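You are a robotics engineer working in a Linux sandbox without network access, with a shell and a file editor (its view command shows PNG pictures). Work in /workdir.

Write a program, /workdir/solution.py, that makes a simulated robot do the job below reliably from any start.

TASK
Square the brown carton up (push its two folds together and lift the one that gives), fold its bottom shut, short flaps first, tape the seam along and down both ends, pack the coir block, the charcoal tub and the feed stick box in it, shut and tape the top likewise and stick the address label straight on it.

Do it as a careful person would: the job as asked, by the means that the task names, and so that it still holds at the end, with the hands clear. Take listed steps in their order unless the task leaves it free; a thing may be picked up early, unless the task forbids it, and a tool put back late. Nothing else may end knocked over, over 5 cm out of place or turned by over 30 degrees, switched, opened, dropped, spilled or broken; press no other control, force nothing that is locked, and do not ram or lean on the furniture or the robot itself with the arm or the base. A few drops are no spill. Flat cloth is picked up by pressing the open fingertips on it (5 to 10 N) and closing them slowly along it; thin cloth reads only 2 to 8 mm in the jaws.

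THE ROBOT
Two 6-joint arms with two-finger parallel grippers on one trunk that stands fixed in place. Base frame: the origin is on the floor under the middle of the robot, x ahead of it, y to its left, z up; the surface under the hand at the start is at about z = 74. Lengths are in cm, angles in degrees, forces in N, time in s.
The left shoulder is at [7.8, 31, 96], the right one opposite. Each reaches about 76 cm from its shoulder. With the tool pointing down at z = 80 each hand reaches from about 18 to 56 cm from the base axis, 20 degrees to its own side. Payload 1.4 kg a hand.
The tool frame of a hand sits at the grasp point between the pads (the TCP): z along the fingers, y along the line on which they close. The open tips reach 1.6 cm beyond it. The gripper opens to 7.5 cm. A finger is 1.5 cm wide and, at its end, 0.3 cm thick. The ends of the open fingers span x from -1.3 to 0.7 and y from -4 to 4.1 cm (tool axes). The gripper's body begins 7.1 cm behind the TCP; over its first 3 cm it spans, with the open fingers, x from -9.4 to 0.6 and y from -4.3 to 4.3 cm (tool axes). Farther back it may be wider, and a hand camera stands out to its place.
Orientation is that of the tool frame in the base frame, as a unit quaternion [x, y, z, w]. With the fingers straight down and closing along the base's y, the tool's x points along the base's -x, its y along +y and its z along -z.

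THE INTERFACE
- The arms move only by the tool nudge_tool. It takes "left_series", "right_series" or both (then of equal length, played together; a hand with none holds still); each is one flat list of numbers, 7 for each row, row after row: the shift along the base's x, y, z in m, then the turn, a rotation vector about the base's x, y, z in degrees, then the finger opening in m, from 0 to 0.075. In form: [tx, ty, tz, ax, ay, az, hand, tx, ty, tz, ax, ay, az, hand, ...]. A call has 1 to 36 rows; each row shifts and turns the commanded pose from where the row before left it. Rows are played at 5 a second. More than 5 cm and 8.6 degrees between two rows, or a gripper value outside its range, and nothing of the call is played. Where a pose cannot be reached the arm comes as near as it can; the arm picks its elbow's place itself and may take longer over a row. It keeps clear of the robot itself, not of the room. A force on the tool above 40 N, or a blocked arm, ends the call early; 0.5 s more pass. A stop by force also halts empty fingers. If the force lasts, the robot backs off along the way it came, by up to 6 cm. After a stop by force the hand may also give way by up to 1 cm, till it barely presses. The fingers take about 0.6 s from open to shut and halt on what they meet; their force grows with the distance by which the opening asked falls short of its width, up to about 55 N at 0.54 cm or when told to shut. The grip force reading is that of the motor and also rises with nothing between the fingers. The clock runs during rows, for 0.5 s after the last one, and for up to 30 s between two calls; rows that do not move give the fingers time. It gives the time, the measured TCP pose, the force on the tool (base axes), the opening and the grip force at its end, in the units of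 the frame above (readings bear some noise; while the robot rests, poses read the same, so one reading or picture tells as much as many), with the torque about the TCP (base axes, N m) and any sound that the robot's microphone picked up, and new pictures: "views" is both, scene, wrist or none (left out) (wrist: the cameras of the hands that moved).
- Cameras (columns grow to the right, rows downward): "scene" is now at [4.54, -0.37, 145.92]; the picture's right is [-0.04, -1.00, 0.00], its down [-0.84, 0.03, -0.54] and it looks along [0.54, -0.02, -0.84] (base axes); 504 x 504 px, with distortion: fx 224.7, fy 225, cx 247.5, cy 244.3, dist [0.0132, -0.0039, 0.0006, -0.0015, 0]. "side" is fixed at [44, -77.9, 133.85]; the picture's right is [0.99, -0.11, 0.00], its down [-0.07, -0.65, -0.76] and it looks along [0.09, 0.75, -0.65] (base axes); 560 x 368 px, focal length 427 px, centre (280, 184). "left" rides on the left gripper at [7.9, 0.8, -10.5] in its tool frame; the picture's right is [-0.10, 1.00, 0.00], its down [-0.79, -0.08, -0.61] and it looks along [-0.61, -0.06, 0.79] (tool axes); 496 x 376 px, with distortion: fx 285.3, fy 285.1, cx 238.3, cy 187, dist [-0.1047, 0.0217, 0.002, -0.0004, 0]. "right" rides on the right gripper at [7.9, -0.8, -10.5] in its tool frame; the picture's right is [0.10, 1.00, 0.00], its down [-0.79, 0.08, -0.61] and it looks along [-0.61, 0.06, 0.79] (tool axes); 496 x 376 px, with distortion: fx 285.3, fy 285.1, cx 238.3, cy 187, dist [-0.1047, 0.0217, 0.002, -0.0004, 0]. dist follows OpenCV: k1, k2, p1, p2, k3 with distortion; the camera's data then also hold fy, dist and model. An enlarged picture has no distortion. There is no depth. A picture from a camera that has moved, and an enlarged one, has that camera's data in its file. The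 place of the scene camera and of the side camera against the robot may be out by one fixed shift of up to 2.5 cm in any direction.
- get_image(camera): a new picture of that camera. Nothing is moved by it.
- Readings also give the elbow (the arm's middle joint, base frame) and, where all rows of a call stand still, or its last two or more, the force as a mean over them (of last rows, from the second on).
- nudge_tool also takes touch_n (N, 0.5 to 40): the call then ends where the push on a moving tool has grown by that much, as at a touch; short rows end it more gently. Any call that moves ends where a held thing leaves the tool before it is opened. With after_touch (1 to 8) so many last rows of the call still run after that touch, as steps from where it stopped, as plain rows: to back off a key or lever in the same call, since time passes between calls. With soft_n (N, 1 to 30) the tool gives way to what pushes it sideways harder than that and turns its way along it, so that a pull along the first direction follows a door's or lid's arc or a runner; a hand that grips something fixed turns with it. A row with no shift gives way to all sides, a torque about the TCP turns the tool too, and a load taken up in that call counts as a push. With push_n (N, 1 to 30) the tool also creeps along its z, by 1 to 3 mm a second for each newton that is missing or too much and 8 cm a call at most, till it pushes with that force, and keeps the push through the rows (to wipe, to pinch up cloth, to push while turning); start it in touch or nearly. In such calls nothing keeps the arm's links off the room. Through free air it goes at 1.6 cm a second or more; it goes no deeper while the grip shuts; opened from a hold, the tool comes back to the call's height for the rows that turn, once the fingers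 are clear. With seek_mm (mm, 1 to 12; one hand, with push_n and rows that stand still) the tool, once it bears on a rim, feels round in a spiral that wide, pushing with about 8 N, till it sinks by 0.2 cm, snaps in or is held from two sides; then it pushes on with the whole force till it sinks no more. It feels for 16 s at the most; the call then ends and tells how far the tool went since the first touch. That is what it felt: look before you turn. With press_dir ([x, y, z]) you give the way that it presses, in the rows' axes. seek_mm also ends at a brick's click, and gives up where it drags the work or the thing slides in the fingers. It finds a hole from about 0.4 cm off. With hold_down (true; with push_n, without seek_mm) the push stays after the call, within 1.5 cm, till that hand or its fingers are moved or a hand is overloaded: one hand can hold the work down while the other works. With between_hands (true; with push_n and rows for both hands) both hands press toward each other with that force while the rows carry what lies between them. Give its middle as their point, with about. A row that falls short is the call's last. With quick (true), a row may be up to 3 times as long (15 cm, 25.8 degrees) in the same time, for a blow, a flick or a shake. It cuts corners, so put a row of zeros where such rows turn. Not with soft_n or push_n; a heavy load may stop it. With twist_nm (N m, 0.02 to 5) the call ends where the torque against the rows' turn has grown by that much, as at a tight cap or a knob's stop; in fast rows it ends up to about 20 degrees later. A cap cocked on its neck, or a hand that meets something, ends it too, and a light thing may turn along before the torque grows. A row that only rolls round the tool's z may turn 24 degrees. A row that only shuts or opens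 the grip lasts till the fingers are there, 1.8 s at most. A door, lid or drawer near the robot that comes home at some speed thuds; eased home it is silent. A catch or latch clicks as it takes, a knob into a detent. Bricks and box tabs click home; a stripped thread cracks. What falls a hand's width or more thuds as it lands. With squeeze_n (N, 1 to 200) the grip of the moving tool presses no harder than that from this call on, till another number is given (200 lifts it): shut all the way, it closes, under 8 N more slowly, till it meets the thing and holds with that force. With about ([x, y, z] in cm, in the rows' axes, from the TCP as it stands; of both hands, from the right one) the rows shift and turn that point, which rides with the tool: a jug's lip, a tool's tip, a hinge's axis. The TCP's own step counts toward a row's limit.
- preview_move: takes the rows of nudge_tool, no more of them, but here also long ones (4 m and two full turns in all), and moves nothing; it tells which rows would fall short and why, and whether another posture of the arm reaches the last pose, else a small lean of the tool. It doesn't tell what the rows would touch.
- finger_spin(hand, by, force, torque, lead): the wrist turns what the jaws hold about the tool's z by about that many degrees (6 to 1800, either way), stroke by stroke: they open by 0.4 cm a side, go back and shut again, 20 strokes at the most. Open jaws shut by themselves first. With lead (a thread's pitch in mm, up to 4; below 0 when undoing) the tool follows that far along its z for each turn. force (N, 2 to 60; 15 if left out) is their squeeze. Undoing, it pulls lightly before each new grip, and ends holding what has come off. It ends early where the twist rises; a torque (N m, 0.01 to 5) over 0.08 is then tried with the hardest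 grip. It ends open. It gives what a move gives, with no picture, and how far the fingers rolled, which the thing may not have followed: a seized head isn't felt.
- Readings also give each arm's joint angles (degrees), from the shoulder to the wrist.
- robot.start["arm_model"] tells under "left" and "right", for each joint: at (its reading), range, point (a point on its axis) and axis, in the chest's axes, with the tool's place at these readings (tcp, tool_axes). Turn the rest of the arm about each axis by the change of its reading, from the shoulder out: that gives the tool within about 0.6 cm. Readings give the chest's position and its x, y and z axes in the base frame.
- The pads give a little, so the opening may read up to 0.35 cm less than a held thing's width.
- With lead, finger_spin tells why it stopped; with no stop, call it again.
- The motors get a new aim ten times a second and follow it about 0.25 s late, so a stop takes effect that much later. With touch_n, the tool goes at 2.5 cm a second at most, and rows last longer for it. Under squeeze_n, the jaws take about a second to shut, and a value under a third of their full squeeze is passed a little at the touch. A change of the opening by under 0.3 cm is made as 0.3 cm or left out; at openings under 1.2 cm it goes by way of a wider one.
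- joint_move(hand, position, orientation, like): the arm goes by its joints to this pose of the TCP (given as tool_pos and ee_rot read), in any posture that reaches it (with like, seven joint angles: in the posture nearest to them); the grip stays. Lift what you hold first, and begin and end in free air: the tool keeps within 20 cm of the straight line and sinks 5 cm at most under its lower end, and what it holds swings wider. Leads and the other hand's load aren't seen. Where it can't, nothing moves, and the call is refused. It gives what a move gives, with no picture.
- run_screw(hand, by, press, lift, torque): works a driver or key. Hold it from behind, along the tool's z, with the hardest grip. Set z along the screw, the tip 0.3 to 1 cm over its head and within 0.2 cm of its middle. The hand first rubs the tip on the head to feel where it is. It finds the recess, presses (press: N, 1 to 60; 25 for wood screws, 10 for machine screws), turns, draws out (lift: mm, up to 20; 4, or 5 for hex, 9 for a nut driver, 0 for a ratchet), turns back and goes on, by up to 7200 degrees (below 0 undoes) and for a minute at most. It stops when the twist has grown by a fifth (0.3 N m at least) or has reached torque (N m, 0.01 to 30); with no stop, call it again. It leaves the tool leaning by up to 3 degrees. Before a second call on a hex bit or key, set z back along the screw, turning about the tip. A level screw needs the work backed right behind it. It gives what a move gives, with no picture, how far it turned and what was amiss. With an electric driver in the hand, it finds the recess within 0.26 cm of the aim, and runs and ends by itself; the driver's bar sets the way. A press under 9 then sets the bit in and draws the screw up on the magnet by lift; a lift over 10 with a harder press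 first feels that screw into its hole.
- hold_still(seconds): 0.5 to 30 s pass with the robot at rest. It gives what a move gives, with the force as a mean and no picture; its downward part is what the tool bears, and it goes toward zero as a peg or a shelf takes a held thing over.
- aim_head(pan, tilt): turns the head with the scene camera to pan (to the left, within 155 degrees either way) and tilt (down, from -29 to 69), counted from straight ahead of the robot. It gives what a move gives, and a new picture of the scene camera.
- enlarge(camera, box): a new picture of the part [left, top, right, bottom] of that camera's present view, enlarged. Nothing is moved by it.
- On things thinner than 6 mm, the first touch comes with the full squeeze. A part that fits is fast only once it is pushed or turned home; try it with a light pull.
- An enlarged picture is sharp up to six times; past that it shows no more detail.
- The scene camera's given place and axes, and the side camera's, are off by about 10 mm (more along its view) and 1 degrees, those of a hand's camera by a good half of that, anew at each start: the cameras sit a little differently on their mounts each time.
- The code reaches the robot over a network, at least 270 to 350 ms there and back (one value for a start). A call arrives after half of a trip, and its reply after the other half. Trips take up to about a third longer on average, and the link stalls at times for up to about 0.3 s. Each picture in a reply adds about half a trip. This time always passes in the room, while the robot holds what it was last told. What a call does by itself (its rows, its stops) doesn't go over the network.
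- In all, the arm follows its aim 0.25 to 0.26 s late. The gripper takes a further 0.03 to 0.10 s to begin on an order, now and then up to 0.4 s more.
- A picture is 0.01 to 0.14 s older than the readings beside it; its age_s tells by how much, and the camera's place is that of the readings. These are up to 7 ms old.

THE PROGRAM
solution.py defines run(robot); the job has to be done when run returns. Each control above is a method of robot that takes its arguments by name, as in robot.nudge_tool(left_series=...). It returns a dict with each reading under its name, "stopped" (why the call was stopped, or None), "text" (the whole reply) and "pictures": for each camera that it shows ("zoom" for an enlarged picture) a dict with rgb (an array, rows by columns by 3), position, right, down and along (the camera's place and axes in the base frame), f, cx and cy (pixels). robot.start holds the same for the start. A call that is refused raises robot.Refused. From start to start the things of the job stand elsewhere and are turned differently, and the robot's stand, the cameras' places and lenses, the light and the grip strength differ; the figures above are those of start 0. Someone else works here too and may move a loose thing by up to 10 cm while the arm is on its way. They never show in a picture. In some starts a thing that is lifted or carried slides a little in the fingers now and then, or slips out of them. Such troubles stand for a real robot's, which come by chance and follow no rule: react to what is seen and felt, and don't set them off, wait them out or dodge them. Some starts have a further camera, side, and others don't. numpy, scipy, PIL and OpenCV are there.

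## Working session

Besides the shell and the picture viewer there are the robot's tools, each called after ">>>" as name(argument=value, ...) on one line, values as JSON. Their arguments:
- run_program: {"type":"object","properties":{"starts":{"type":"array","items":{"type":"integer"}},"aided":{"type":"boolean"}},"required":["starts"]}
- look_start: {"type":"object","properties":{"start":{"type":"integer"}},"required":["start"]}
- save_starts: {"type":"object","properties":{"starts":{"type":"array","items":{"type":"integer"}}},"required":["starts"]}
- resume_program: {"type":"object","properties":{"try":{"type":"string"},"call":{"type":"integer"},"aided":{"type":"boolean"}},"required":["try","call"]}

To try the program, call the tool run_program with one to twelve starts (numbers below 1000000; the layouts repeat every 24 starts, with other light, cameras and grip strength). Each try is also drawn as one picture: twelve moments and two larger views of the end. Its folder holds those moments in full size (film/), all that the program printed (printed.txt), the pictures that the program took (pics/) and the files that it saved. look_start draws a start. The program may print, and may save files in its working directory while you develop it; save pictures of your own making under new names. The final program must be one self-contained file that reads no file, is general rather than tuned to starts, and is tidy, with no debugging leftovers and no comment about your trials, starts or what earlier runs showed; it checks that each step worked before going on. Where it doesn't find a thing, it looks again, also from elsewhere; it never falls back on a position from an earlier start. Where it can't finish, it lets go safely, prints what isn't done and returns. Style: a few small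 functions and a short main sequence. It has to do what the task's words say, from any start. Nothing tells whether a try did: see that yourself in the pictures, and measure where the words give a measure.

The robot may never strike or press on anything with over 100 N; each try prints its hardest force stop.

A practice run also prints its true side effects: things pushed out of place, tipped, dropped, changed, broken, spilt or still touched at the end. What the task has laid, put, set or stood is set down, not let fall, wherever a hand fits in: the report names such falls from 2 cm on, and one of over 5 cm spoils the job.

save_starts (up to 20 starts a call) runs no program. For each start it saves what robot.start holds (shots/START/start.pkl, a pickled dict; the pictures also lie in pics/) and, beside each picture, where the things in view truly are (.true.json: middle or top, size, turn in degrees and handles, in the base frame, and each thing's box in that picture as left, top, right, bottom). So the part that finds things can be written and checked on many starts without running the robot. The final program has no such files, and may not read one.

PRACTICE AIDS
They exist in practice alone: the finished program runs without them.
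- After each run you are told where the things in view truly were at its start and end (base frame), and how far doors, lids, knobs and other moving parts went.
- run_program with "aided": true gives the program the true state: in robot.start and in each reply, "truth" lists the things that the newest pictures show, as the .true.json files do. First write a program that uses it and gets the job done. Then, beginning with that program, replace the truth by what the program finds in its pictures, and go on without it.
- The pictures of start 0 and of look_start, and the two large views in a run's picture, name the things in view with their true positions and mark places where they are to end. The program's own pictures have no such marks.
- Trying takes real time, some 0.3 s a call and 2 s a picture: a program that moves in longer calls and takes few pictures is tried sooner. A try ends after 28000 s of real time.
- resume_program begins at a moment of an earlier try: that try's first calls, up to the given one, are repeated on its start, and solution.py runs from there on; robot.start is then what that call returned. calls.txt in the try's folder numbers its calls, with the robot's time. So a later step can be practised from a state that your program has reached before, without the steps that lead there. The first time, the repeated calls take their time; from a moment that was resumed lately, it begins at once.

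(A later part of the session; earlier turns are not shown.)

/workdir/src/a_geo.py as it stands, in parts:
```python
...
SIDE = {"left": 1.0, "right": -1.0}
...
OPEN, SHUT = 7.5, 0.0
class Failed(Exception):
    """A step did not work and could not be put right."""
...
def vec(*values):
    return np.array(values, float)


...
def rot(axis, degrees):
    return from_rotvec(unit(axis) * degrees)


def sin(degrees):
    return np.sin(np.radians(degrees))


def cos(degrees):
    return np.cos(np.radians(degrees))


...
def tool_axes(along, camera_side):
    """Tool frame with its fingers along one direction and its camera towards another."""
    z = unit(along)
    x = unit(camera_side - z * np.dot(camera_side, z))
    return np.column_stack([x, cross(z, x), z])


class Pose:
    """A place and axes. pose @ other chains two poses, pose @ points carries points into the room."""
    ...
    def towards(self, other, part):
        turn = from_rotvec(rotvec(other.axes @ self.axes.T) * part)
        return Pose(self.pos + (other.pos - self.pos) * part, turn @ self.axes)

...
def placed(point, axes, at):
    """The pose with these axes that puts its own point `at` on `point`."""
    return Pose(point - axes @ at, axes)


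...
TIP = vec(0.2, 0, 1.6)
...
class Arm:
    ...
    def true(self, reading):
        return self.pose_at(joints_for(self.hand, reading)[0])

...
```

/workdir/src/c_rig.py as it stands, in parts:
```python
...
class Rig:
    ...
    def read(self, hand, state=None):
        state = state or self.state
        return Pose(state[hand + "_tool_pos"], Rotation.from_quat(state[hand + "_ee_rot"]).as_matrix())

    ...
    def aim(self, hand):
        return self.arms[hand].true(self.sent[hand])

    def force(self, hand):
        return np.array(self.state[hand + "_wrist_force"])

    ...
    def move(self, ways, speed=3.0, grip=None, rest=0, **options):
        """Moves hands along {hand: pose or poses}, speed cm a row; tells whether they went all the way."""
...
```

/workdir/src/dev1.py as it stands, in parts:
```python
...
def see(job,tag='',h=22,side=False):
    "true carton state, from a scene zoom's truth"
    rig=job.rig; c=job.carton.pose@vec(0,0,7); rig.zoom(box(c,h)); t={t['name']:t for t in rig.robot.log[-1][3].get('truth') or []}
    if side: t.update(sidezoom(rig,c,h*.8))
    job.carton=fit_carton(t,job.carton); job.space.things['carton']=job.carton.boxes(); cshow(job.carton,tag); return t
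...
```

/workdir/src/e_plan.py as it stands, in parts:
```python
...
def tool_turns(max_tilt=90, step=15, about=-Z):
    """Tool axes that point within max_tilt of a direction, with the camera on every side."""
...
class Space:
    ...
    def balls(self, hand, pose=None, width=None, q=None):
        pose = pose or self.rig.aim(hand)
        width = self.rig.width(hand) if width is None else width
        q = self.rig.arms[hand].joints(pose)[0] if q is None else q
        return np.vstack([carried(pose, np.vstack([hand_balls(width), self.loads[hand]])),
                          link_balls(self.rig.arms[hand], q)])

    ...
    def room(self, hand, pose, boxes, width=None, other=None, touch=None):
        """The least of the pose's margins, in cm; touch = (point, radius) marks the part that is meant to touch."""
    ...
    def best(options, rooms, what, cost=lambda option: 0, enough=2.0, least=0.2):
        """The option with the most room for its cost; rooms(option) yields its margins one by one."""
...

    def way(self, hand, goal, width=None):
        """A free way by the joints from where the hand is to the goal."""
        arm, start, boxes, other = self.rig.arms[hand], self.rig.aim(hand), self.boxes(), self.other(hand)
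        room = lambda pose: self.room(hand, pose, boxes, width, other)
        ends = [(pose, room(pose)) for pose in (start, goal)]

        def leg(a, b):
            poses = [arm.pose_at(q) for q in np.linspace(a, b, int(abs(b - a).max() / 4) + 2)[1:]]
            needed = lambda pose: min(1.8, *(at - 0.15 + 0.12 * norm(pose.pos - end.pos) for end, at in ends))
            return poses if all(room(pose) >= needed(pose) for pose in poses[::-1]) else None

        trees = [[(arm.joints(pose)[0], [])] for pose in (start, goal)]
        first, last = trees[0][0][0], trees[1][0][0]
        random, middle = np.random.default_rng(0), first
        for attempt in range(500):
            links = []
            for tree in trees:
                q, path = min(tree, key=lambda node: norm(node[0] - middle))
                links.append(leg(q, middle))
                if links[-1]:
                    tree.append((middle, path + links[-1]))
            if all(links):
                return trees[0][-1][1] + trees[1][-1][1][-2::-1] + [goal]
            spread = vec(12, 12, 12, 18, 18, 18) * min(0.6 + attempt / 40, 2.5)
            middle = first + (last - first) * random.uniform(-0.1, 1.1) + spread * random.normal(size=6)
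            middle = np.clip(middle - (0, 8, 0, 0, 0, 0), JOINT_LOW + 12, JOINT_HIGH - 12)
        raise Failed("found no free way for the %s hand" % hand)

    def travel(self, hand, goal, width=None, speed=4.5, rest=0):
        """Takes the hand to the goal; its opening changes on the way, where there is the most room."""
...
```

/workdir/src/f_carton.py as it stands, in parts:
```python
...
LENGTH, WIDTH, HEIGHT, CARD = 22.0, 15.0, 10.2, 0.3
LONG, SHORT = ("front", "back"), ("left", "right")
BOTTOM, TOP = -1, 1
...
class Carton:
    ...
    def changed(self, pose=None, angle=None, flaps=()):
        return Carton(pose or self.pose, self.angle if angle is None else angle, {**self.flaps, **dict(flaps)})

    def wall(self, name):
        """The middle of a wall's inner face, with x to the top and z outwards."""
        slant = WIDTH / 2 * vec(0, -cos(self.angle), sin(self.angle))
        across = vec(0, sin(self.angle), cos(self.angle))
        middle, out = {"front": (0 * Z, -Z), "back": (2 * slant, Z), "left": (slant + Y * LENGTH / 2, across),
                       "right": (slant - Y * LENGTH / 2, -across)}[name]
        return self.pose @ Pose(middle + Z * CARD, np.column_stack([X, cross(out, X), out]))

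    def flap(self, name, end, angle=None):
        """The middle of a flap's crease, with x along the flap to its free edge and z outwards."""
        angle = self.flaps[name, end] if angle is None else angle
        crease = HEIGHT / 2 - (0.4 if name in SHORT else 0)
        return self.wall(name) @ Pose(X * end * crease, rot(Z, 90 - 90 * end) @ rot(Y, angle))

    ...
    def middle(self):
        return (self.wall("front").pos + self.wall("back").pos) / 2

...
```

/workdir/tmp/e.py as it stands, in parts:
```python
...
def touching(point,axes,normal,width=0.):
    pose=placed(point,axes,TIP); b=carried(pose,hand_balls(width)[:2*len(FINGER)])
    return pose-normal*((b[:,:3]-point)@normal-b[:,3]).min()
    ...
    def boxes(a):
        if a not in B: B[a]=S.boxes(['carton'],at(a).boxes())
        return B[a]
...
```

View /workdir/tmp/a.png

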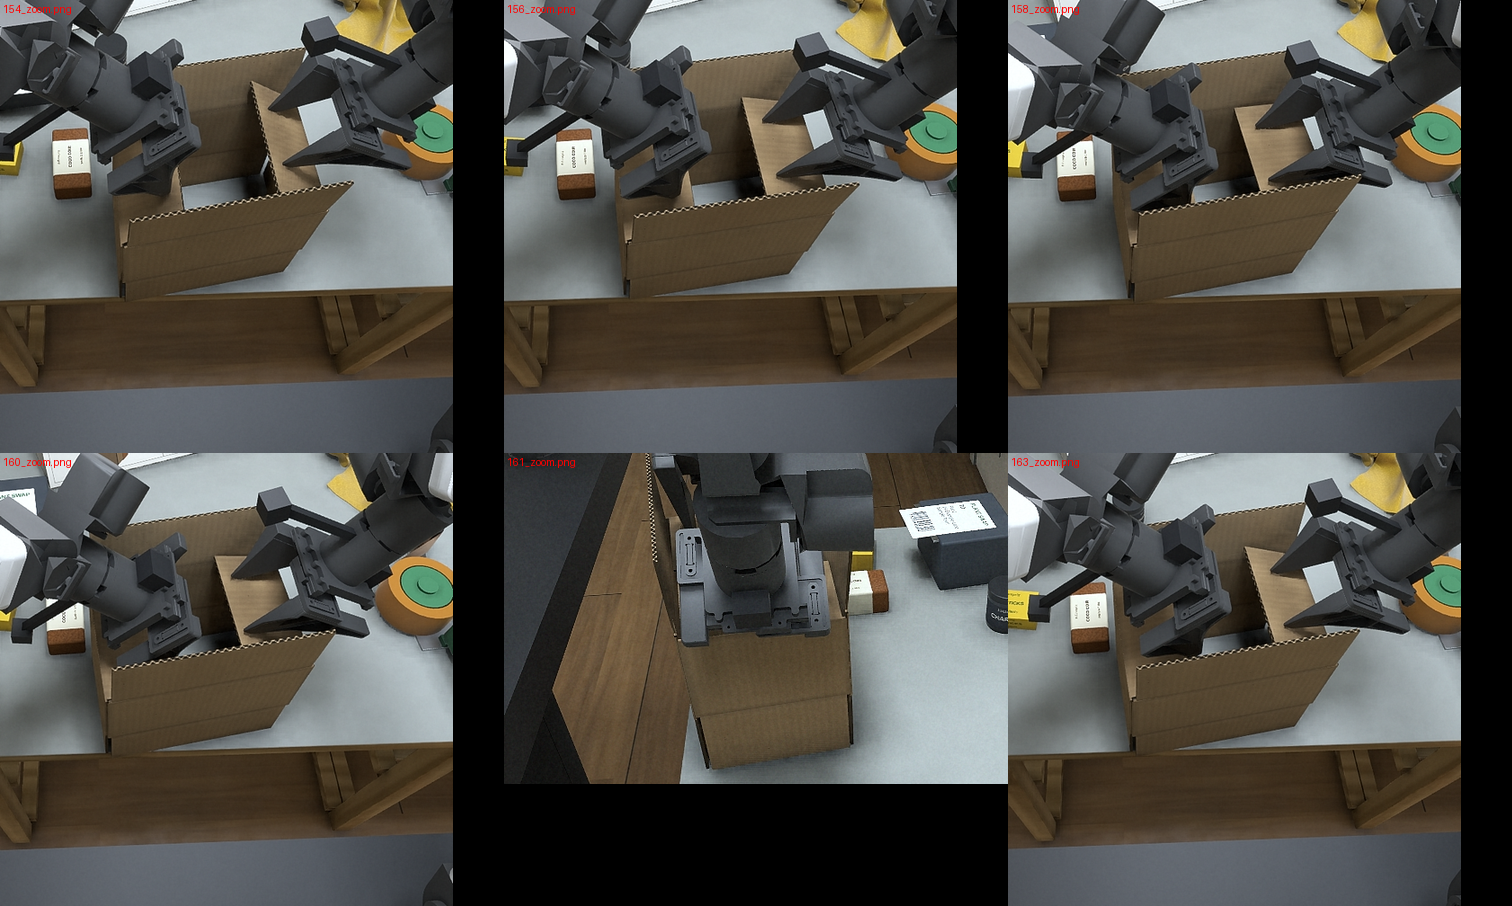

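```bash
cd /workdir
python3 - <<'E'
import json
t=json.load(open('shots/0/pics/000_scene.true.json')) if __import__('os').path.exists('shots/0/pics/000_scene.true.json') else None
import glob
f=glob.glob('shots/0/**/*scene*.true.json',recursive=True)[0]
t=json.load(open(f))
for x in (t if isinstance(t,list) else t['things'] if 'things' in t else t.values()):
    if 'carton' in str(x): print(x)
E
cat >> tmp/e.py <<'E'

def shorts(job,end=BOTTOM,top=142,r=6.,W=6):
    rig,S=job.rig,job.space; c=job.carton; names=[(n,end) for n in SHORT]
    at=lambda a:c.changed(flaps={n:a for n in names})
    def pose(h,o,a,gap=0):
        t0,t1,skew=o; f=c.flap(h,end,a); n=c.wall(h).axes[:,2]; t=np.interp(a,(60,135),(t0,t1))
        return touching(f@vec(r+.3,0,CARD+gap),rot(Z,skew*0)@tool_axes(-Z*cos(t)-n*sin(t),n),f.axes[:,2],W)
    a0=min(c.flaps[n] for n in names); keys=np.linspace(a0,135,5); boxes=[S.boxes(['carton'],at(a).boxes()) for a in keys]; ax={}
    for h in SIDE:
        def rooms(o):
            for a,b in zip(keys[::-1],boxes[::-1]):
                other=S.balls('left',pose('left',ax['left'],a),W) if ax else None
                p=pose(h,o,a); yield S.room(h,p,b,W,other,touch=(p@TIP,5.5))
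        o=S.best([(t,s,0) for t in range(20,60,5) for s in range(15,45,5)],rooms,'fold',lambda o:abs(o[0]-35)/50+abs(o[1]-30)/20,least=-1); print(h,o,np.array(list(rooms(o)))); ax[h]=o
    for h in SIDE: S.travel(h,pose(h,ax[h],a0,2),width=W)
    last=a0; rig.move({h:pose(h,ax[h],a0,.5) for h in SIDE},speed=1,rest=3)
    for a in (90,120,132,top):
        rig.move({h:[pose(h,ax[h],b) for b in np.linspace(last,a,6)[1:]] for h in SIDE},speed=.8,rest=3); last=a; see(job,'%d'%a); print('     F',*[rig.force(h).round(1) for h in SIDE],*[rig.pose(h)@TIP-rig.aim(h)@TIP for h in SIDE])
        if job.carton.angle<70: return
    rig.move({h:[pose(h,ax[h],b) for b in np.linspace(top,60,8)[1:]] for h in SIDE},speed=1.5); see(job,'back',side=True)
    rig.robot.hold_still(seconds=20); see(job,'later')
E
./m shorts 042 pre +v | cut -c1-200
```

```text
{'name': 'brown carton inside', 'top': [40.8, -13.5, 81.8], 'size': [20.8, 13.8], 'yaw': -93.0}
{'name': 'brown carton back bottom flap', 'centre': [35.5, -28.2, 75.1], 'handles': [[32.3, -31.6, 75.1]], 'moves': 'turns', 'axis': [-0.06, -1.0, 0.0], 'pivot': [39.3, -28.4, 75.1], 'now': 0.0, 'shut_open': [90.0, 0.0], 'box': [289, 270, 357, 293]}
{'name': 'brown carton front bottom flap', 'centre': [36.3, -13.2, 74.2], 'handles': [[33.6, -9.5, 74.2]], 'moves': 'turns', 'axis': [0.06, 1.0, 0.0], 'pivot': [40.2, -13.4, 74.2], 'now': 0.0, 'shut_open': [90.0, 0.0], 'box': [245, 271, 310, 293]}
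{'name': 'brown carton right bottom flap', 'centre': [35.7, -31.7, 74.4], 'handles': [[32.8, -29.1, 74.4]], 'moves': 'turns', 'axis': [0.06, 1.0, -0.03], 'pivot': [39.5, -31.9, 74.4], 'now': -0.0, 'shut_open': [90.0, 0.0]}
{'name': 'brown carton left bottom flap', 'centre': [36.9, -9.7, 74.8], 'handles': [[33.8, -12.0, 74.9]], 'moves': 'turns', 'axis': [-0.06, -1.0, 0.03], 'pivot': [40.8, -10.0, 74.8], 'now': 0.0, 'shut_open': [90.0, 0.0], 'box': [245, 268, 289, 290]}
{'name': 'brown carton back wall', 'centre': [44.4, -28.7, 75.1], 'moves': 'turns', 'axis': [-1.0, 0.06, 0.0], 'pivot': [43.7, -39.7, 74.9], 'now': 178.0, 'shut_open': [90.0, 0.0], 'box': [285, 244, 353, 272]}
{'name': 'brown carton right wall', 'centre': [44.1, -32.2, 74.4], 'moves': 'turns', 'axis': [-1.0, 0.06, 0.0], 'pivot': [44.6, -24.7, 74.3], 'now': 2.0, 'shut_open': [90.0, 0.0]}
{'name': 'brown carton left wall', 'centre': [45.4, -10.2, 74.8], 'moves': 'turns', 'axis': [-1.0, 0.06, 0.0], 'pivot': [45.0, -17.7, 74.9], 'now': 2.0, 'shut_open': [90.0, 0.0], 'box': [244, 245, 288, 269]}
{'name': 'brown carton back top flap', 'centre': [53.2, -29.2, 75.1], 'handles': [[56.2, -29.4, 75.1]], 'moves': 'turns', 'axis': [0.06, 1.0, 0.0], 'pivot': [49.4, -29.0, 75.1], 'now': 0.0, 'shut_open': [90.0, 0.0], 'box': [285, 228, 336, 246]}
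{'name': 'brown carton front top flap', 'centre': [54.1, -14.2, 74.2], 'handles': [[57.1, -14.4, 74.2]], 'moves': 'turns', 'axis': [-0.06, -1.0, 0.0], 'pivot': [50.3, -14.0, 74.2], 'now': 0.0, 'shut_open': [90.0, 0.0], 'box': [284, 229, 287, 244]}
{'name': 'brown carton left top flap', 'centre': [53.9, -10.7, 74.8], 'handles': [[56.9, -10.9, 74.8]], 'moves': 'turns', 'axis': [0.06, 1.0, -0.03], 'pivot': [50.1, -10.5, 74.8], 'now': 0.0, 'shut_open': [90.0, 0.0], 'box': [246, 229, 285, 245]}
left (35, 30, 0) [1.22 1.35 1.96 2.79 2.88]
right (50, 35, 0) [1.2  0.98 2.44 2.77 1.16]
   90 carton [ 30.27 -13.33  86.62] u [ 0.  0. -1.] v [-0.16  0.99  0.  ] ang 83.1 bb=-5 fb=-1 lb=20 rb=20 bt=1 ft=1 err 0.08
     F [ 0.2 -0.2 -0.4] [-0.2  0.4 -1.4] [-0.  0.  0.] [ 0.  0. -0.]
   120 carton [ 30.27 -13.33  86.62] u [ 0.  0. -1.] v [-0.16  0.99  0.  ] ang 83.1 bb=-5 fb=-1 lb=20 rb=20 bt=1 ft=1 err 0.08
     F [ 0.2 -0.2 -0.4] [-0.2  0.4 -1.4] [-0.  0.  0.] [0. 0. 0.]
   132 carton [ 30.27 -13.33  86.62] u [ 0.  0. -1.] v [-0.16  0.99  0.  ] ang 83.1 bb=-5 fb=-1 lb=20 rb=20 bt=1 ft=1 err 0.08
     F [ 0.2 -0.2 -0.4] [-0.2  0.4 -1.4] [ 0. -0.  0.] [-0. -0. -0.]
   142 carton [ 30.27 -13.33  86.62] u [ 0.  0. -1.] v [-0.16  0.99  0.  ] ang 83.1 bb=-5 fb=-1 lb=20 rb=20 bt=1 ft=1 err 0.08
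     F [ 0.2 -0.2 -0.4] [-0.2  0.4 -1.4] [0. 0. 0.] [0. 0. 0.]
   back carton [ 30.27 -13.33  86.62] u [ 0.  0. -1.] v [-0.16  0.99  0.  ] ang 83.1 bb=-5 fb=-1 lb=20 rb=20 bt=1 ft=1 err 0.08
   later carton [ 30.27 -13.33  86.62] u [ 0.  0. -1.] v [-0.16  0.99  0.  ] ang 83.1 bb=-5 fb=-1 lb=20 rb=20 bt=1 ft=1 err 0.08
-- shorts done, call 127, t 292

resume 042_start0 call 110
```

>>> resume_program(try="042_start0", call=110, aided=true)

```text
start 0: the program ran to its end; ended at 326 s after 17 calls; force stops 0; side effects: none; picture: runs/043_start0/film.png
truly, at the start (base frame, cm): coir block middle [48.6, 3.6, 75.8], turned 7.0 degrees; brown carton inside top [40.8, -13.5, 81.8], turned -93.0 degrees; charcoal tub middle [68.4, -2.0, 76.8], turned -6.0 degrees; feed stick box middle [50.8, 15.9, 75.5], turned -97.0 degrees; address label middle [62.9, 12.0, 81.5], turned -83.0 degrees; brown carton back bottom flap middle [35.5, -28.2, 75.1], turned to 0.0 degrees (shut 90.0, open 0.0); brown carton front bottom flap middle [36.3, -13.2, 74.2], turned to 0.0 degrees (shut 90.0, open 0.0); brown carton right bottom flap middle [35.7, -31.7, 74.4], turned to -0.0 degrees (shut 90.0, open 0.0); brown carton left bottom flap middle [36.9, -9.7, 74.8], turned to 0.0 degrees (shut 90.0, open 0.0); brown carton back wall middle [44.4, -28.7, 75.1], turned to 178.0 degrees (shut 90.0, open 0.0); brown carton right wall middle [44.1, -32.2, 74.4], turned to 2.0 degrees (shut 90.0, open 0.0); brown carton left wall middle [45.4, -10.2, 74.8], turned to 2.0 degrees (shut 90.0, open 0.0); brown carton back top flap middle [53.2, -29.2, 75.1], turned to 0.0 degrees (shut 90.0, open 0.0); brown carton front top flap middle [54.1, -14.2, 74.2],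 turned to 0.0 degrees (shut 90.0, open 0.0); brown carton left top flap middle [53.9, -10.7, 74.8], turned to 0.0 degrees (shut 90.0, open 0.0); green tape gun middle [46.9, -49.0, 76.9], turned 5.0 degrees
truly, at the end (base frame, cm): brown carton middle [30.5, -14.0, 86.6], turned -81.0 degrees; coir block middle [48.8, 4.1, 75.8], turned 3.0 degrees; brown carton inside top [38.1, -12.8, 91.1], turned -81.0 degrees; charcoal tub middle [68.4, -2.0, 76.8], turned -6.0 degrees; feed stick box middle [50.8, 15.9, 75.5], turned -97.0 degrees; address label middle [62.9, 12.0, 81.5], turned -83.0 degrees; brown carton right bottom flap middle [39.4, -20.5, 92.2], turned to 76.5 degrees (shut 90.0, open 0.0); brown carton left bottom flap middle [36.8, -5.7, 92.3], turned to 75.6 degrees (shut 90.0, open 0.0); brown carton front bottom flap middle [30.4, -14.0, 95.5], turned to -1.5 degrees (shut 90.0, open 0.0); brown carton back bottom flap middle [46.2, -12.2, 95.5], turned to -6.6 degrees (shut 90.0, open 0.0); brown carton right wall middle [39.9, -24.2, 86.6], turned to 87.4 degrees (shut 90.0, open 0.0); brown carton left wall middle [36.4, -2.1, 86.6], turned to 87.4 degrees (shut 90.0, open 0.0); brown carton back wall middle [45.8, -12.3, 86.6], turned to 92.6 degrees (shut 90.0, open 0.0); brown carton right top flap middle [39.8, -24.2, 78.2], turned to -0.0 degrees (shut 90.0, open 0.0); brown carton left top flap middle [36.4, -2.1, 78.2], turned to 0.0 degrees (shut 90.0, open 0.0); brown carton front top flap middle [30.5, -14.0, 77.8], turned to 0.7 degrees (shut 90.0, open 0.0)
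truly, parts that move: brown carton back bottom flap turns from 90 (shut) to 0 (open) degrees: 0 at the start, -6.6 to 0 on the way, -6.6 at the end; brown carton front bottom flap turns from 90 (shut) to 0 (open) degrees: 0 at the start, -2.1 to 0 on the way, -1.5 at the end; brown carton right bottom flap turns from 90 (shut) to 0 (open) degrees: -0 at the start, -0.5 to 134.2 on the way, 76.5 at the end; brown carton left bottom flap turns from 90 (shut) to 0 (open) degrees: 0 at the start, 0 to 132.4 on the way, 75.6 at the end; brown carton back wall turns from 90 (shut) to 0 (open) degrees: 178 at the start, 92.6 to 178 on the way, 92.6 at the end; brown carton right wall turns from 90 (shut) to 0 (open) degrees: 2 at the start, 2 to 87.4 on the way, 87.4 at the end; brown carton left wall turns from 90 (shut) to 0 (open) degrees: 2 at the start, 2 to 87.4 on the way, 87.4 at the end; brown carton back top flap turns from 90 (shut) to 0 (open) degrees: 0 at the start, 0 to 0.9 on the way, 0.9 at the end
left (35, 30, 0) [1.22 1.35 1.96 2.79 2.88]
right (50, 35, 0) [1.2  0.98 2.44 2.77 1.16]
   90 carton [ 30.39 -13.87  86.58] u [ 0.  0. -1.] v [-0.13  0.99  0.  ] ang 87.4 bb=-7 fb=-2 lb=86 rb=87 bt=1 ft=1 err 0.16
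     F [-2.   3.5  2.2] [-0.1 -2.8  4.1] [0.2  0.12 0.18] [-0.25 -0.26  0.15]
   120 carton [ 30.39 -14.01  86.61] u [-0. -0. -1.] v [-0.16  0.99 -0.  ] ang 87.4 bb=-7 fb=-2 lb=112 rb=111 bt=1 ft=1 err 0.17
     F [-0.3  0.7  1.1] [-0.3  0.6  3.6] [-0.05 -0.85  0.43] [0.17 0.46 0.57]
   132 carton [ 30.39 -14.01  86.61] u [-0. -0. -1.] v [-0.16  0.99 -0.  ] ang 87.4 bb=-7 fb=-2 lb=122 rb=124 bt=1 ft=1 err 0.19
     F [-1.1 -0.6  1.8] [-1.1 -0.1  2.5] [-0.06 -0.91  0.46] [0.15 0.6  0.33]
   142 carton [ 30.39 -14.02  86.61] u [-0. -0. -1.] v [-0.16  0.99 -0.  ] ang 87.4 bb=-7 fb=-2 lb=132 rb=134 bt=1 ft=1 err 0.21
     F [ 1.4 -1.9  2.3] [-3.2  1.6  0.9] [-0.03 -0.99  0.28] [0.08 0.56 0.23]
   back carton [ 30.37 -14.01  86.62] u [-0. -0. -1.] v [-0.15  0.99 -0.  ] ang 87.4 bb=-7 fb=-2 lb=76 rb=76 bt=1 ft=1 err 0.14
   later carton [ 30.37 -14.01  86.62] u [-0. -0. -1.] v [-0.15  0.99 -0.  ] ang 87.4 bb=-7 fb=-2 lb=76 rb=76 bt=1 ft=1 err 0.14
-- shorts done, call 127, t 303
```

```bash
cd /workdir && python3 - <<'E'
s=open('tmp/e.py').read()
s=s.replace("def shorts(job,end=BOTTOM,top=142,r=6.,W=6):","def shorts(job,end=BOTTOM,top=162,r=6.3,W=6):")
s=s.replace("t=np.interp(a,(60,135),(t0,t1))\n        return touching(f@vec(r+.3,0,CARD+gap),rot(Z,skew*0)@tool_axes(-Z*cos(t)-n*sin(t),n),f.axes[:,2],W)",
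 "t=np.interp(a,(60,135,150),(t0,t1,t1-8))\n        return touching(f@vec(r+.3,0,CARD+gap),tool_axes(-Z*cos(t)-n*sin(t),n),c.flap(h,end,min(a,140)).axes[:,2],W)")
s=s.replace("for a in (90,120,132,top):","for a in (90,135,152,top):").replace("    rig.robot.hold_still(seconds=20); see(job,'later')\n","")
s=s.replace("abs(o[1]-30)/20,least=-1","abs(o[1]-30)/2,least=-1")
open('tmp/e.py','w').write(s)
E
./m shorts 042 pre +v | cut -c1-100 | head -3
```

```text
left (35, 30, 0) [1.18 1.29 1.95 2.79 2.88]
right (55, 30, 0) [0.79 0.34 2.4  2.73 0.56]
   DRY: limit right [ -10.   21.   85.   91.  -52. -113.] -3
```

>>> resume_program(try="042_start0", call=110, aided=true)

```text
start 0: the program ran to its end; ended at 286 s after 3 calls; force stops 0; side effects: none; picture: runs/044_start0/film.png
truly, at the start (base frame, cm): coir block middle [48.6, 3.6, 75.8], turned 7.0 degrees; brown carton inside top [40.8, -13.5, 81.8], turned -93.0 degrees; charcoal tub middle [68.4, -2.0, 76.8], turned -6.0 degrees; feed stick box middle [50.8, 15.9, 75.5], turned -97.0 degrees; address label middle [62.9, 12.0, 81.5], turned -83.0 degrees; brown carton back bottom flap middle [35.5, -28.2, 75.1], turned to 0.0 degrees (shut 90.0, open 0.0); brown carton front bottom flap middle [36.3, -13.2, 74.2], turned to 0.0 degrees (shut 90.0, open 0.0); brown carton right bottom flap middle [35.7, -31.7, 74.4], turned to -0.0 degrees (shut 90.0, open 0.0); brown carton left bottom flap middle [36.9, -9.7, 74.8], turned to 0.0 degrees (shut 90.0, open 0.0); brown carton back wall middle [44.4, -28.7, 75.1], turned to 178.0 degrees (shut 90.0, open 0.0); brown carton right wall middle [44.1, -32.2, 74.4], turned to 2.0 degrees (shut 90.0, open 0.0); brown carton left wall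 middle [45.4, -10.2, 74.8], turned to 2.0 degrees (shut 90.0, open 0.0); brown carton back top flap middle [53.2, -29.2, 75.1], turned to 0.0 degrees (shut 90.0, open 0.0); brown carton front top flap middle [54.1, -14.2, 74.2], turned to 0.0 degrees (shut 90.0, open 0.0); brown carton left top flap middle [53.9, -10.7, 74.8], turned to 0.0 degrees (shut 90.0, open 0.0); green tape gun middle [46.9, -49.0, 76.9], turned 5.0 degrees
truly, at the end (base frame, cm): brown carton middle [30.4, -13.3, 86.6], turned -81.0 degrees; coir block middle [48.8, 4.1, 75.8], turned 3.0 degrees; brown carton inside top [38.0, -12.1, 91.1], turned -81.0 degrees; charcoal tub middle [68.4, -2.0, 76.8], turned -6.0 degrees; feed stick box middle [50.8, 15.9, 75.5], turned -97.0 degrees; address label middle [62.9, 12.0, 81.5], turned -83.0 degrees; brown carton left bottom flap middle [36.3, -3.3, 94.9], turned to 20.4 degrees (shut 90.0, open 0.0); brown carton right bottom flap middle [39.8, -22.7, 94.9], turned to 20.5 degrees (shut 90.0, open 0.0); brown carton left wall middle [36.3, -1.9, 86.6], turned to 83.1 degrees (shut 90.0, open 0.0); brown carton right wall middle [39.9, -24.0, 86.6], turned to 83.1 degrees (shut 90.0, open 0.0); brown carton front bottom flap middle [30.3, -13.3, 95.5], turned to -1.4 degrees (shut 90.0, open 0.0); brown carton back bottom flap middle [46.0, -12.6, 95.5], turned to -4.7 degrees (shut 90.0, open 0.0); brown carton back wall middle [45.7, -12.6, 86.6], turned to 96.9 degrees (shut 90.0, open 0.0); brown carton left top flap middle [36.3, -1.9, 78.2], turned to 0.0 degrees (shut 90.0, open 0.0); brown carton right top flap middle [39.8, -24.0, 78.2], turned to -0.0 degrees (shut 90.0, open 0.0); brown carton front top flap middle [30.5, -13.3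, 77.8], turned to 1.1 degrees (shut 90.0, open 0.0)
truly, parts that move: brown carton back bottom flap turns from 90 (shut) to 0 (open) degrees: 0 at the start, -4.7 to 0 on the way, -4.7 at the end; brown carton front bottom flap turns from 90 (shut) to 0 (open) degrees: 0 at the start, -1.4 to 0 on the way, -1.4 at the end; brown carton right bottom flap turns from 90 (shut) to 0 (open) degrees: -0 at the start, -0 to 20.5 on the way, 20.5 at the end; brown carton left bottom flap turns from 90 (shut) to 0 (open) degrees: 0 at the start, 0 to 20.4 on the way, 20.4 at the end; brown carton back wall turns from 90 (shut) to 0 (open) degrees: 178 at the start, 96.9 to 178 on the way, 96.9 at the end; brown carton right wall turns from 90 (shut) to 0 (open) degrees: 2 at the start, 2 to 83.1 on the way, 83.1 at the end; brown carton left wall turns from 90 (shut) to 0 (open) degrees: 2 at the start, 2 to 83.1 on the way, 83.1 at the end; brown carton back top flap turns from 90 (shut) to 0 (open) degrees: 0 at the start, 0 to 0.8 on the way, 0.8 at the end
left (35, 30, 0) [1.18 1.29 1.95 2.79 2.88]
right (55, 30, 0) [0.79 0.34 2.4  2.73 0.56]
  !! call 113 ['right hand out of reach, approached as far as the arm can: row 18 (row 18: joint 4 at its end (1 is at the shoulder); short by 0.8 cm and 2.0 degrees)'] [[-9.0, 18.5, 0.0, 86.1, 87.6, 37.3, -108.7]]
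Traceback (most recent call last):
  File "solution.py", line 1040, in run
    step(job); job.rig.robot=None
    ~~~~^^^^^
  File "solution.py", line 1007, in shorts
    for h in SIDE: S.travel(h,pose(h,ax[h],a0,2),width=W)
                   ~~~~~~~~^^^^^^^^^^^^^^^^^^^^^^^^^^^^^^
  File "solution.py", line 695, in travel
    raise Failed("the %s arm was stopped on its way" % hand)
sol.Failed: the right arm was stopped on its way
```

```bash
cd /workdir && python3 tmp/lay.py | cut -c1-200; cat tmp/lay.py; ls shots/0 shots/0/pics
```

```text
 0 45,-14 yaw  -3 L:fold 52 ctr 59 R:ctr 43 fold 39 |coir   2, 17 d50 |tub  22, 13 d70 |box   4, 30 d47 |lab  16, 27 y  10 d60 |gun   4,-35 y   8 d45
 1 43,-14 yaw  -0 L:fold 50 ctr 58 R:ctr 40 fold 38 |coir  -9, 18 d39 |tub  -8, 30 d33 |box   3, 28 d43 |lab  12, 22 y   0 d54 |gun       ?      
 2 37, -9 yaw  -2 L:fold 42 ctr 50 R:ctr 38 fold 30 |coir   3, 22 d39 |tub  -9, 27 d26 |box   3, 33 d36 |lab  20, 24 y   9 d54 |gun  10,-33 y  14 d42
 3 46, -5 yaw   3 L:fold 46 ctr 53 R:ctr 48 fold 42 |coir  -7, 20 d36 |tub   3, 28 d42 |box   3, 18 d45 |lab  13, 22 y -12 d53 |gun   4,-33 y  -2 d47
 4 45,-18 yaw  -2 L:fold 54 ctr 62 R:ctr 41 fold 41 |coir  -4, 17 d47 |tub -17, 26 d31 |box  -9, 27 d38 |lab  10, 22 y -24 d56 |gun       ?      
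 5 38, -7 yaw  23 L:fold 39 ctr 49 R:ctr 39 fold 42 |coir  -1, 20 d30 |tub   9, 16 d39 |box   8, 28 d29 |lab  23, 14 y -24 d49 |gun       ?      
 6 43,-14 yaw   2 L:fold 49 ctr 57 R:ctr 41 fold 39 |coir -13, 15 d37 |tub -17, 29 d24 |box  -8, 24 d35 |lab   9, 21 y -16 d50 |gun       ?      
 7 44,-26 yaw  37 L:fold 57 ctr 68 R:ctr 38 fold 56 |coir   8, 19 d48 |tub  14, 24 d45 |box  20, 15 d55 |lab  27,  6 y -31 d66 |gun -16,-32 y -38 d54
 8 41,-22 yaw  21 L:fold 52 ctr 62 R:ctr 36 fold 47 |coir   6, 23 d42 |tub  15, 14 d55 |box  18, 24 d49 |lab  30, 15 y -15 d63 |gun  -6,-38 y -11 d52
 9 33,-18 yaw  23 L:fold 44 ctr 55 R:ctr 30 fold 40 |coir   3, 22 d35 |tub  14, 21 d40 |box  19, 28 d36 |lab  26, 18 y -26 d49 |gun  -7,-34 y -34 d41
10 38,-13 yaw  -7 L:fold 46 ctr 54 R:ctr 36 fold 30 |coir  -6, 15 d39 |tub  -9, 25 d31 |box   6, 20 d47 |lab  15, 21 y -19 d55 |gun  12,-33 y  13 d43
11 37,-19 yaw   9 L:fold 48 ctr 58 R:ctr 33 fold 38 |coir   6, 17 d46 |tub  -5, 24 d35 |box   8, 27 d41 |lab  22, 18 y -29 d57 |gun   1,-42 y  -4 d49
12 50, -9 yaw -30 L:fold 57 ctr 58 R:ctr 49 fold 31 |coir -21, 12 d36 |tub -27, 19 d31 |box -14, 24 d45 |lab  -2, 26 y   9 d57 |gun  18,-31 y  43 d47
13 29,-17 yaw  10 L:fold 42 ctr 53 R:ctr 27 fold 31 |coir   3, 27 d30 |tub  17, 15 d48 |box  16, 26 d39 |lab  28, 21 y -16 d52 |gun       ?      
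14 39,-16 yaw  20 L:fold 46 ctr 56 R:ctr 36 fold 43 |coir  -0, 20 d37 |tub   5, 32 d30 |box  15, 24 d43 |lab  26, 18 y -18 d56 |gun  -6,-36 y -12 d45
15 43,-10 yaw  -0 L:fold 47 ctr 54 R:ctr 42 fold 37 |coir  -9, 18 d36 |tub -12, 27 d27 |box   2, 22 d43 |lab  12, 22 y   0 d52 |gun       ?      
16 49,-16 yaw  10 L:fold 54 ctr 63 R:ctr 45 fold 49 |coir   1, 19 d48 |tub   0, 29 d42 |box  13, 26 d54 |lab  21, 18 y -17 d65 |gun  -0,-33 y   9 d52
17 34, -8 yaw -26 L:fold 43 ctr 47 R:ctr 35 fold 16 |coir -17, 14 d26 |tub -23, 23 d18 |box  -8, 19 d33 |lab  -0, 26 y  48 d41 |gun  14,-33 y  27 d30
18 43,-16 yaw  26 L:fold 48 ctr 59 R:ctr 40 fold 49 |coir   0, 20 d40 |tub   5, 30 d33 |box  15, 22 d45 |lab  23, 16 y -12 d55 |gun       ?      
19 42,-14 yaw   9 L:fold 48 ctr 57 R:ctr 39 fold 41 |coir  -7, 19 d37 |tub  -4, 29 d32 |box   9, 23 d46 |lab  18, 16 y -18 d57 |gun       ?      
20 45,-15 yaw  16 L:fold 50 ctr 60 R:ctr 42 fold 47 |coir   3, 19 d46 |tub   5, 27 d41 |box  15, 22 d52 |lab  24, 18 y -15 d61 |gun       ?      
21 53,-24 yaw  -0 L:fold 64 ctr 72 R:ctr 47 fold 51 |coir  -9, 18 d53 |tub -15, 29 d41 |box   3, 18 d62 |lab  12, 22 y   0 d67 |gun       ?      
22 40,-21 yaw   6 L:fold 52 ctr 61 R:ctr 35 fold 41 |coir  -3, 21 d42 |tub   0, 31 d37 |box   8, 19 d51 |lab  22, 18 y -18 d62 |gun   6,-35 y   9 d51
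23 53,-24 yaw   5 L:fold 63 ctr 72 R:ctr 47 fold 53 |coir  -3, 17 d56 |tub -11, 26 d45 |box   3, 26 d55 |lab  15, 21 y  -1 d69 |gun       ?      
import json,pickle
exec(open('src/kin.py').read())
np.set_printoptions(precision=0,suppress=True,linewidth=190)
for s in range(24):
    T={}
    for c in('scene','side','left','right'):
        for t in json.load(open('shots/%d/pics/000_%s.true.json'%(s,c)))['things']: T[t['name']]=t
    b=T['brown carton back wall']; yaw=bearing(-np.array(b['axis'])); u=heading(yaw); v=heading(yaw+90); c=np.array(b['centre'])+15*v
    dl=lambda p,h='left':np.linalg.norm((p-arm_base(h))[:2])
    def loc(n,h=None):
        if n not in T: return '      ?      '
        p=np.array(T[n]['centre']); return '%3.0f,%3.0f'%((p-c)@u,(p-c)@v)+(' y%4.0f'%wrap(T[n]['yaw']-yaw+(90 if 'lab' in n else 0)) if h else '')+' d%2.0f'%dl(p,h or 'left')
    print('%2d'%s,'%2.0f,%3.0f'%tuple(c[:2]),'yaw%4.0f'%yaw,'L:fold %2.0f ctr %2.0f R:ctr %2.0f fold %2.0f'%(dl(c+11*v),dl(c),dl(c,'right'),dl(c-26*v,'right')),'|coir',loc('coir block'),'|tub',loc('charcoal tub'),'|box',loc('feed stick box'),'|lab',loc('address label','left'),'|gun',loc('green tape gun','right'))
shots/0:
pics
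start.pkl

shots/0/pics:
000_left.json
000_left.png
000_left.true.json
000_right.json
000_right.png
000_right.true.json
000_scene.json
000_scene.png
000_scene.true.json
000_side.json
000_side.png
000_side.true.json
```

```bash
cd /workdir && python3 - <<'E'
s=open('src/e_plan.py').read()
s=s.replace('''    def way(self, hand, goal, width=None):''','''    def sweep(self, hand, steps, turns, what, width=SHUT, enough=1.5, least=0.0):
        """Tool axes for a row of steps (pose from axes, obstacles, touching radius), with room and little turning."""
        flat = np.reshape(turns, (-1, 9))
        apart = np.degrees(np.arccos(np.clip((flat @ flat.T - 1) / 2, -1, 1)))
        price = np.where(apart < 32, (apart / 40) ** 2, np.inf)
        total, links = np.zeros(len(turns)), []
        for place, boxes, radius in steps[::-1]:
            links.append((total + price).argmin(1))
            total = (total + price).min(1)
            for k in np.nonzero(total < total.min() + 4)[0]:
                pose = place(turns[k])
                room = self.room(hand, pose, boxes, width, touch=(pose @ TIP, radius))
                total[k] += max(enough - room, 0) ** 2 - 5 if room > least else np.inf
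            if not np.isfinite(total.min()):
                raise Failed("found no way to " + what)
        chosen = [total.argmin()]
        for link in links[:0:-1]:
            chosen.append(link[chosen[-1]])
        return [turns[k] for k in chosen]

    def way(self, hand, goal, width=None):''')
open('src/e_plan.py','w').write(s)
s=open('tmp/e.py').read()
s=s[:s.index("def shorts(job,end=BOTTOM,top=162")]
s+='''
def between(keys,axes,a):
    k=min(max(np.searchsorted(keys,a)-1,0),len(keys)-2); part=np.clip((a-keys[k])/(keys[k+1]-keys[k]),0,1)
    return Pose(axes=axes[k]).towards(Pose(axes=axes[k+1]),part).axes
def shorts(job,end=BOTTOM,top=162,r=6.3):
    rig,S=job.rig,job.space; c=job.carton; names=[(n,end) for n in SHORT]
    at=lambda a:c.changed(flaps={n:a for n in names})
    pose=lambda h,a,ax,gap=0:placed(c.flap(h,end,a)@vec(r,0,CARD+.25+gap),ax,TIP)
    a0=min(c.flaps[n] for n in names); keys=np.linspace(a0,150,6); ax={}; mid=Pose(c.middle(),c.pose.axes)
    for h in SIDE:
        t0=time.time(); wall=[(mid@Pose(-Y*SIDE[h]*10),vec(30,10,15))]
        steps=[(lambda x,a=a:pose(h,a,x),S.boxes(['carton'],at(a).boxes()+wall),2.5) for a in keys]
        ax[h]=S.sweep(h,steps,tool_turns(60,12),'fold')
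        print(h,'%.1fs'%(time.time()-t0),np.array([S.room(h,f(x),b,0,touch=(f(x)@TIP,q)) for (f,b,q),x in zip(steps,ax[h])]),*[(x[:,2].round(1),x[:,0].round(1)) for x in ax[h][::5]])
    P=lambda h,a,gap=0:pose(h,a,between(keys,ax[h],a),gap)
    for h in SIDE: S.travel(h,P(h,a0,2),width=0)
    last=a0; rig.move({h:P(h,a0,.5) for h in SIDE},speed=1,rest=3)
    for a in (50,90,135,152,top):
        rig.move({h:[P(h,b) for b in np.linspace(last,a,6)[1:]] for h in SIDE},speed=.8,rest=3); last=a; see(job,'%d'%a); print('     F',*[rig.force(h).round(1) for h in SIDE],*[rig.pose(h)@TIP-rig.aim(h)@TIP for h in SIDE])
        if job.carton.angle<70: return
    rig.move({h:[P(h,b) for b in np.linspace(top,60,8)[1:]] for h in SIDE},speed=1.5); see(job,'back',side=True)
'''
open('tmp/e.py','w').write(s)
E
./m shorts 042 pre +v | cut -c1-250 | grep -v "carton \[\|     F"
```

```text
left 1.4s [2.3  2.82 2.39 1.62 1.11 0.47] (array([ 0.2, -0.6, -0.8]), array([-0.8,  0.4, -0.5])) (array([ 0.4, -0.2, -0.9]), array([-0.7,  0.5, -0.4]))
right 1.2s [1.86 3.04 2.98 1.89 1.11 0.37] (array([ 0. ,  0.7, -0.7]), array([ 0. , -0.7, -0.7])) (array([-0.2,  0.4, -0.9]), array([-0. , -0.9, -0.4]))
-- shorts done, call 127, t 296

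resume 042_start0 call 110
```

>>> resume_program(try="042_start0", call=110, aided=true)

```text
start 0: the program ran to its end; ended at 312 s after 17 calls; force stops 0; side effects: none; picture: runs/045_start0/film.png
truly, at the start (base frame, cm): coir block middle [48.6, 3.6, 75.8], turned 7.0 degrees; brown carton inside top [40.8, -13.5, 81.8], turned -93.0 degrees; charcoal tub middle [68.4, -2.0, 76.8], turned -6.0 degrees; feed stick box middle [50.8, 15.9, 75.5], turned -97.0 degrees; address label middle [62.9, 12.0, 81.5], turned -83.0 degrees; brown carton back bottom flap middle [35.5, -28.2, 75.1], turned to 0.0 degrees (shut 90.0, open 0.0); brown carton front bottom flap middle [36.3, -13.2, 74.2], turned to 0.0 degrees (shut 90.0, open 0.0); brown carton right bottom flap middle [35.7, -31.7, 74.4], turned to -0.0 degrees (shut 90.0, open 0.0); brown carton left bottom flap middle [36.9, -9.7, 74.8], turned to 0.0 degrees (shut 90.0, open 0.0); brown carton back wall middle [44.4, -28.7, 75.1], turned to 178.0 degrees (shut 90.0, open 0.0); brown carton right wall middle [44.1, -32.2, 74.4], turned to 2.0 degrees (shut 90.0, open 0.0); brown carton left wall middle [45.4, -10.2, 74.8], turned to 2.0 degrees (shut 90.0, open 0.0); brown carton back top flap middle [53.2, -29.2, 75.1], turned to 0.0 degrees (shut 90.0, open 0.0); brown carton front top flap middle [54.1, -14.2, 74.2], turned to 0.0 degrees (shut 90.0, open 0.0); brown carton left top flap middle [53.9, -10.7, 74.8], turned to 0.0 degrees (shut 90.0, open 0.0); green tape gun middle [46.9, -49.0, 76.9], turned 5.0 degrees
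truly, at the end (base frame, cm): brown carton middle [30.4, -14.3, 86.6], turned -81.0 degrees; coir block middle [48.8, 4.1, 75.8], turned 3.0 degrees; brown carton inside top [38.0, -13.1, 91.1], turned -81.0 degrees; charcoal tub middle [68.4, -2.0, 76.8], turned -6.0 degrees; feed stick box middle [50.8, 15.9, 75.5], turned -97.0 degrees; address label middle [62.9, 12.0, 81.5], turned -83.0 degrees; brown carton left bottom flap middle [36.8, -6.2, 91.5], turned to 86.7 degrees (shut 90.0, open 0.0); brown carton right bottom flap middle [39.4, -20.7, 91.4], turned to 89.3 degrees (shut 90.0, open 0.0); brown carton front bottom flap middle [30.3, -14.3, 95.5], turned to -1.5 degrees (shut 90.0, open 0.0); brown carton back bottom flap middle [46.1, -12.5, 95.5], turned to -6.2 degrees (shut 90.0, open 0.0); brown carton left wall middle [36.3, -2.4, 86.6], turned to 87.4 degrees (shut 90.0, open 0.0); brown carton right wall middle [39.8, -24.5, 86.6], turned to 87.4 degrees (shut 90.0, open 0.0); brown carton back wall middle [45.7, -12.5, 86.6], turned to 92.6 degrees (shut 90.0, open 0.0); brown carton left top flap middle [36.3, -2.4, 78.2], turned to 0.0 degrees (shut 90.0, open 0.0); brown carton right top flap middle [39.8, -24.5, 78.2], turned to -0.0 degrees (shut 90.0, open 0.0); brown carton back top flap middle [45.7, -12.6, 77.8], turned to 0.9 degrees (shut 90.0, open 0.0)
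truly, parts that move: brown carton back bottom flap turns from 90 (shut) to 0 (open) degrees: 0 at the start, -6.2 to 0 on the way, -6.2 at the end; brown carton front bottom flap turns from 90 (shut) to 0 (open) degrees: 0 at the start, -3.3 to 0 on the way, -1.5 at the end; brown carton right bottom flap turns from 90 (shut) to 0 (open) degrees: -0 at the start, -0 to 151 on the way, 89.3 at the end; brown carton left bottom flap turns from 90 (shut) to 0 (open) degrees: 0 at the start, 0 to 149.1 on the way, 86.7 at the end; brown carton back wall turns from 90 (shut) to 0 (open) degrees: 178 at the start, 92.6 to 178 on the way, 92.6 at the end; brown carton right wall turns from 90 (shut) to 0 (open) degrees: 2 at the start, 2 to 87.4 on the way, 87.4 at the end; brown carton left wall turns from 90 (shut) to 0 (open) degrees: 2 at the start, 2 to 87.4 on the way, 87.4 at the end; brown carton back top flap turns from 90 (shut) to 0 (open) degrees: 0 at the start, 0 to 1.1 on the way, 0.9 at the end
left 1.4s [2.3  2.82 2.39 1.62 1.11 0.47] (array([ 0.2, -0.6, -0.8]), array([-0.8,  0.4, -0.5])) (array([ 0.4, -0.2, -0.9]), array([-0.7,  0.5, -0.4]))
right 1.4s [1.86 3.04 2.98 1.89 1.11 0.37] (array([ 0. ,  0.7, -0.7]), array([ 0. , -0.7, -0.7])) (array([-0.2,  0.4, -0.9]), array([-0. , -0.9, -0.4]))
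   50 carton [ 30.23 -13.51  86.6 ] u [ 0.  0. -1.] v [-0.17  0.99  0.  ] ang 83.1 bb=-5 fb=-3 lb=43 rb=44 bt=1 ft=1 err 0.08
     F [-2.7  3.9  2.6] [ 2.5 -3.7  2.3] [-0.26  0.29 -0.01] [ 0.08 -0.31 -0.11]
   90 carton [ 30.4  -14.3   86.58] u [ 0.  0. -1.] v [-0.16  0.99 -0.  ] ang 87.4 bb=-6 fb=-2 lb=86 rb=87 bt=1 ft=1 err 0.16
     F [2.5 2.1 3.1] [-0.1 -2.8  5.1] [ 0.25 -0.11  0.22] [-0.21 -0.38  0.16]
   135 carton [ 30.34 -14.39  86.57] u [ 0.  0. -1.] v [-0.16  0.99  0.  ] ang 87.4 bb=-6 fb=-2 lb=126 rb=126 bt=1 ft=1 err 0.26
     F [-1.1  0.9  1.7] [-2.9 -0.4  1.5] [ 0.17 -1.06  0.56] [0.01 0.54 0.3 ]
   152 carton [ 30.34 -14.38  86.57] u [ 0.  0. -1.] v [-0.16  0.99  0.  ] ang 87.4 bb=-6 fb=-2 lb=143 rb=142 bt=1 ft=1 err 0.28
     F [ 1.4 -1.2  3.6] [-3.8  1.   0.3] [ 0.11 -1.14  0.34] [-0.09  0.54  0.2 ]
   162 carton [ 30.36 -14.4   86.61] u [ 0. -0. -1.] v [-0.16  0.99 -0.  ] ang 87.4 bb=-6 fb=-2 lb=149 rb=151 bt=1 ft=1 err 0.31
     F [ 1.  -5.3  3.4] [-0.8  2.5  1.3] [ 0.18 -1.52  0.35] [-0.06  0.65  0.08]
   back carton [ 30.32 -14.32  86.58] u [ 0. -0. -1.] v [-0.16  0.99 -0.  ] ang 87.4 bb=-6 fb=-2 lb=87 rb=89 bt=1 ft=1 err 0.16
-- shorts done, call 127, t 311
```

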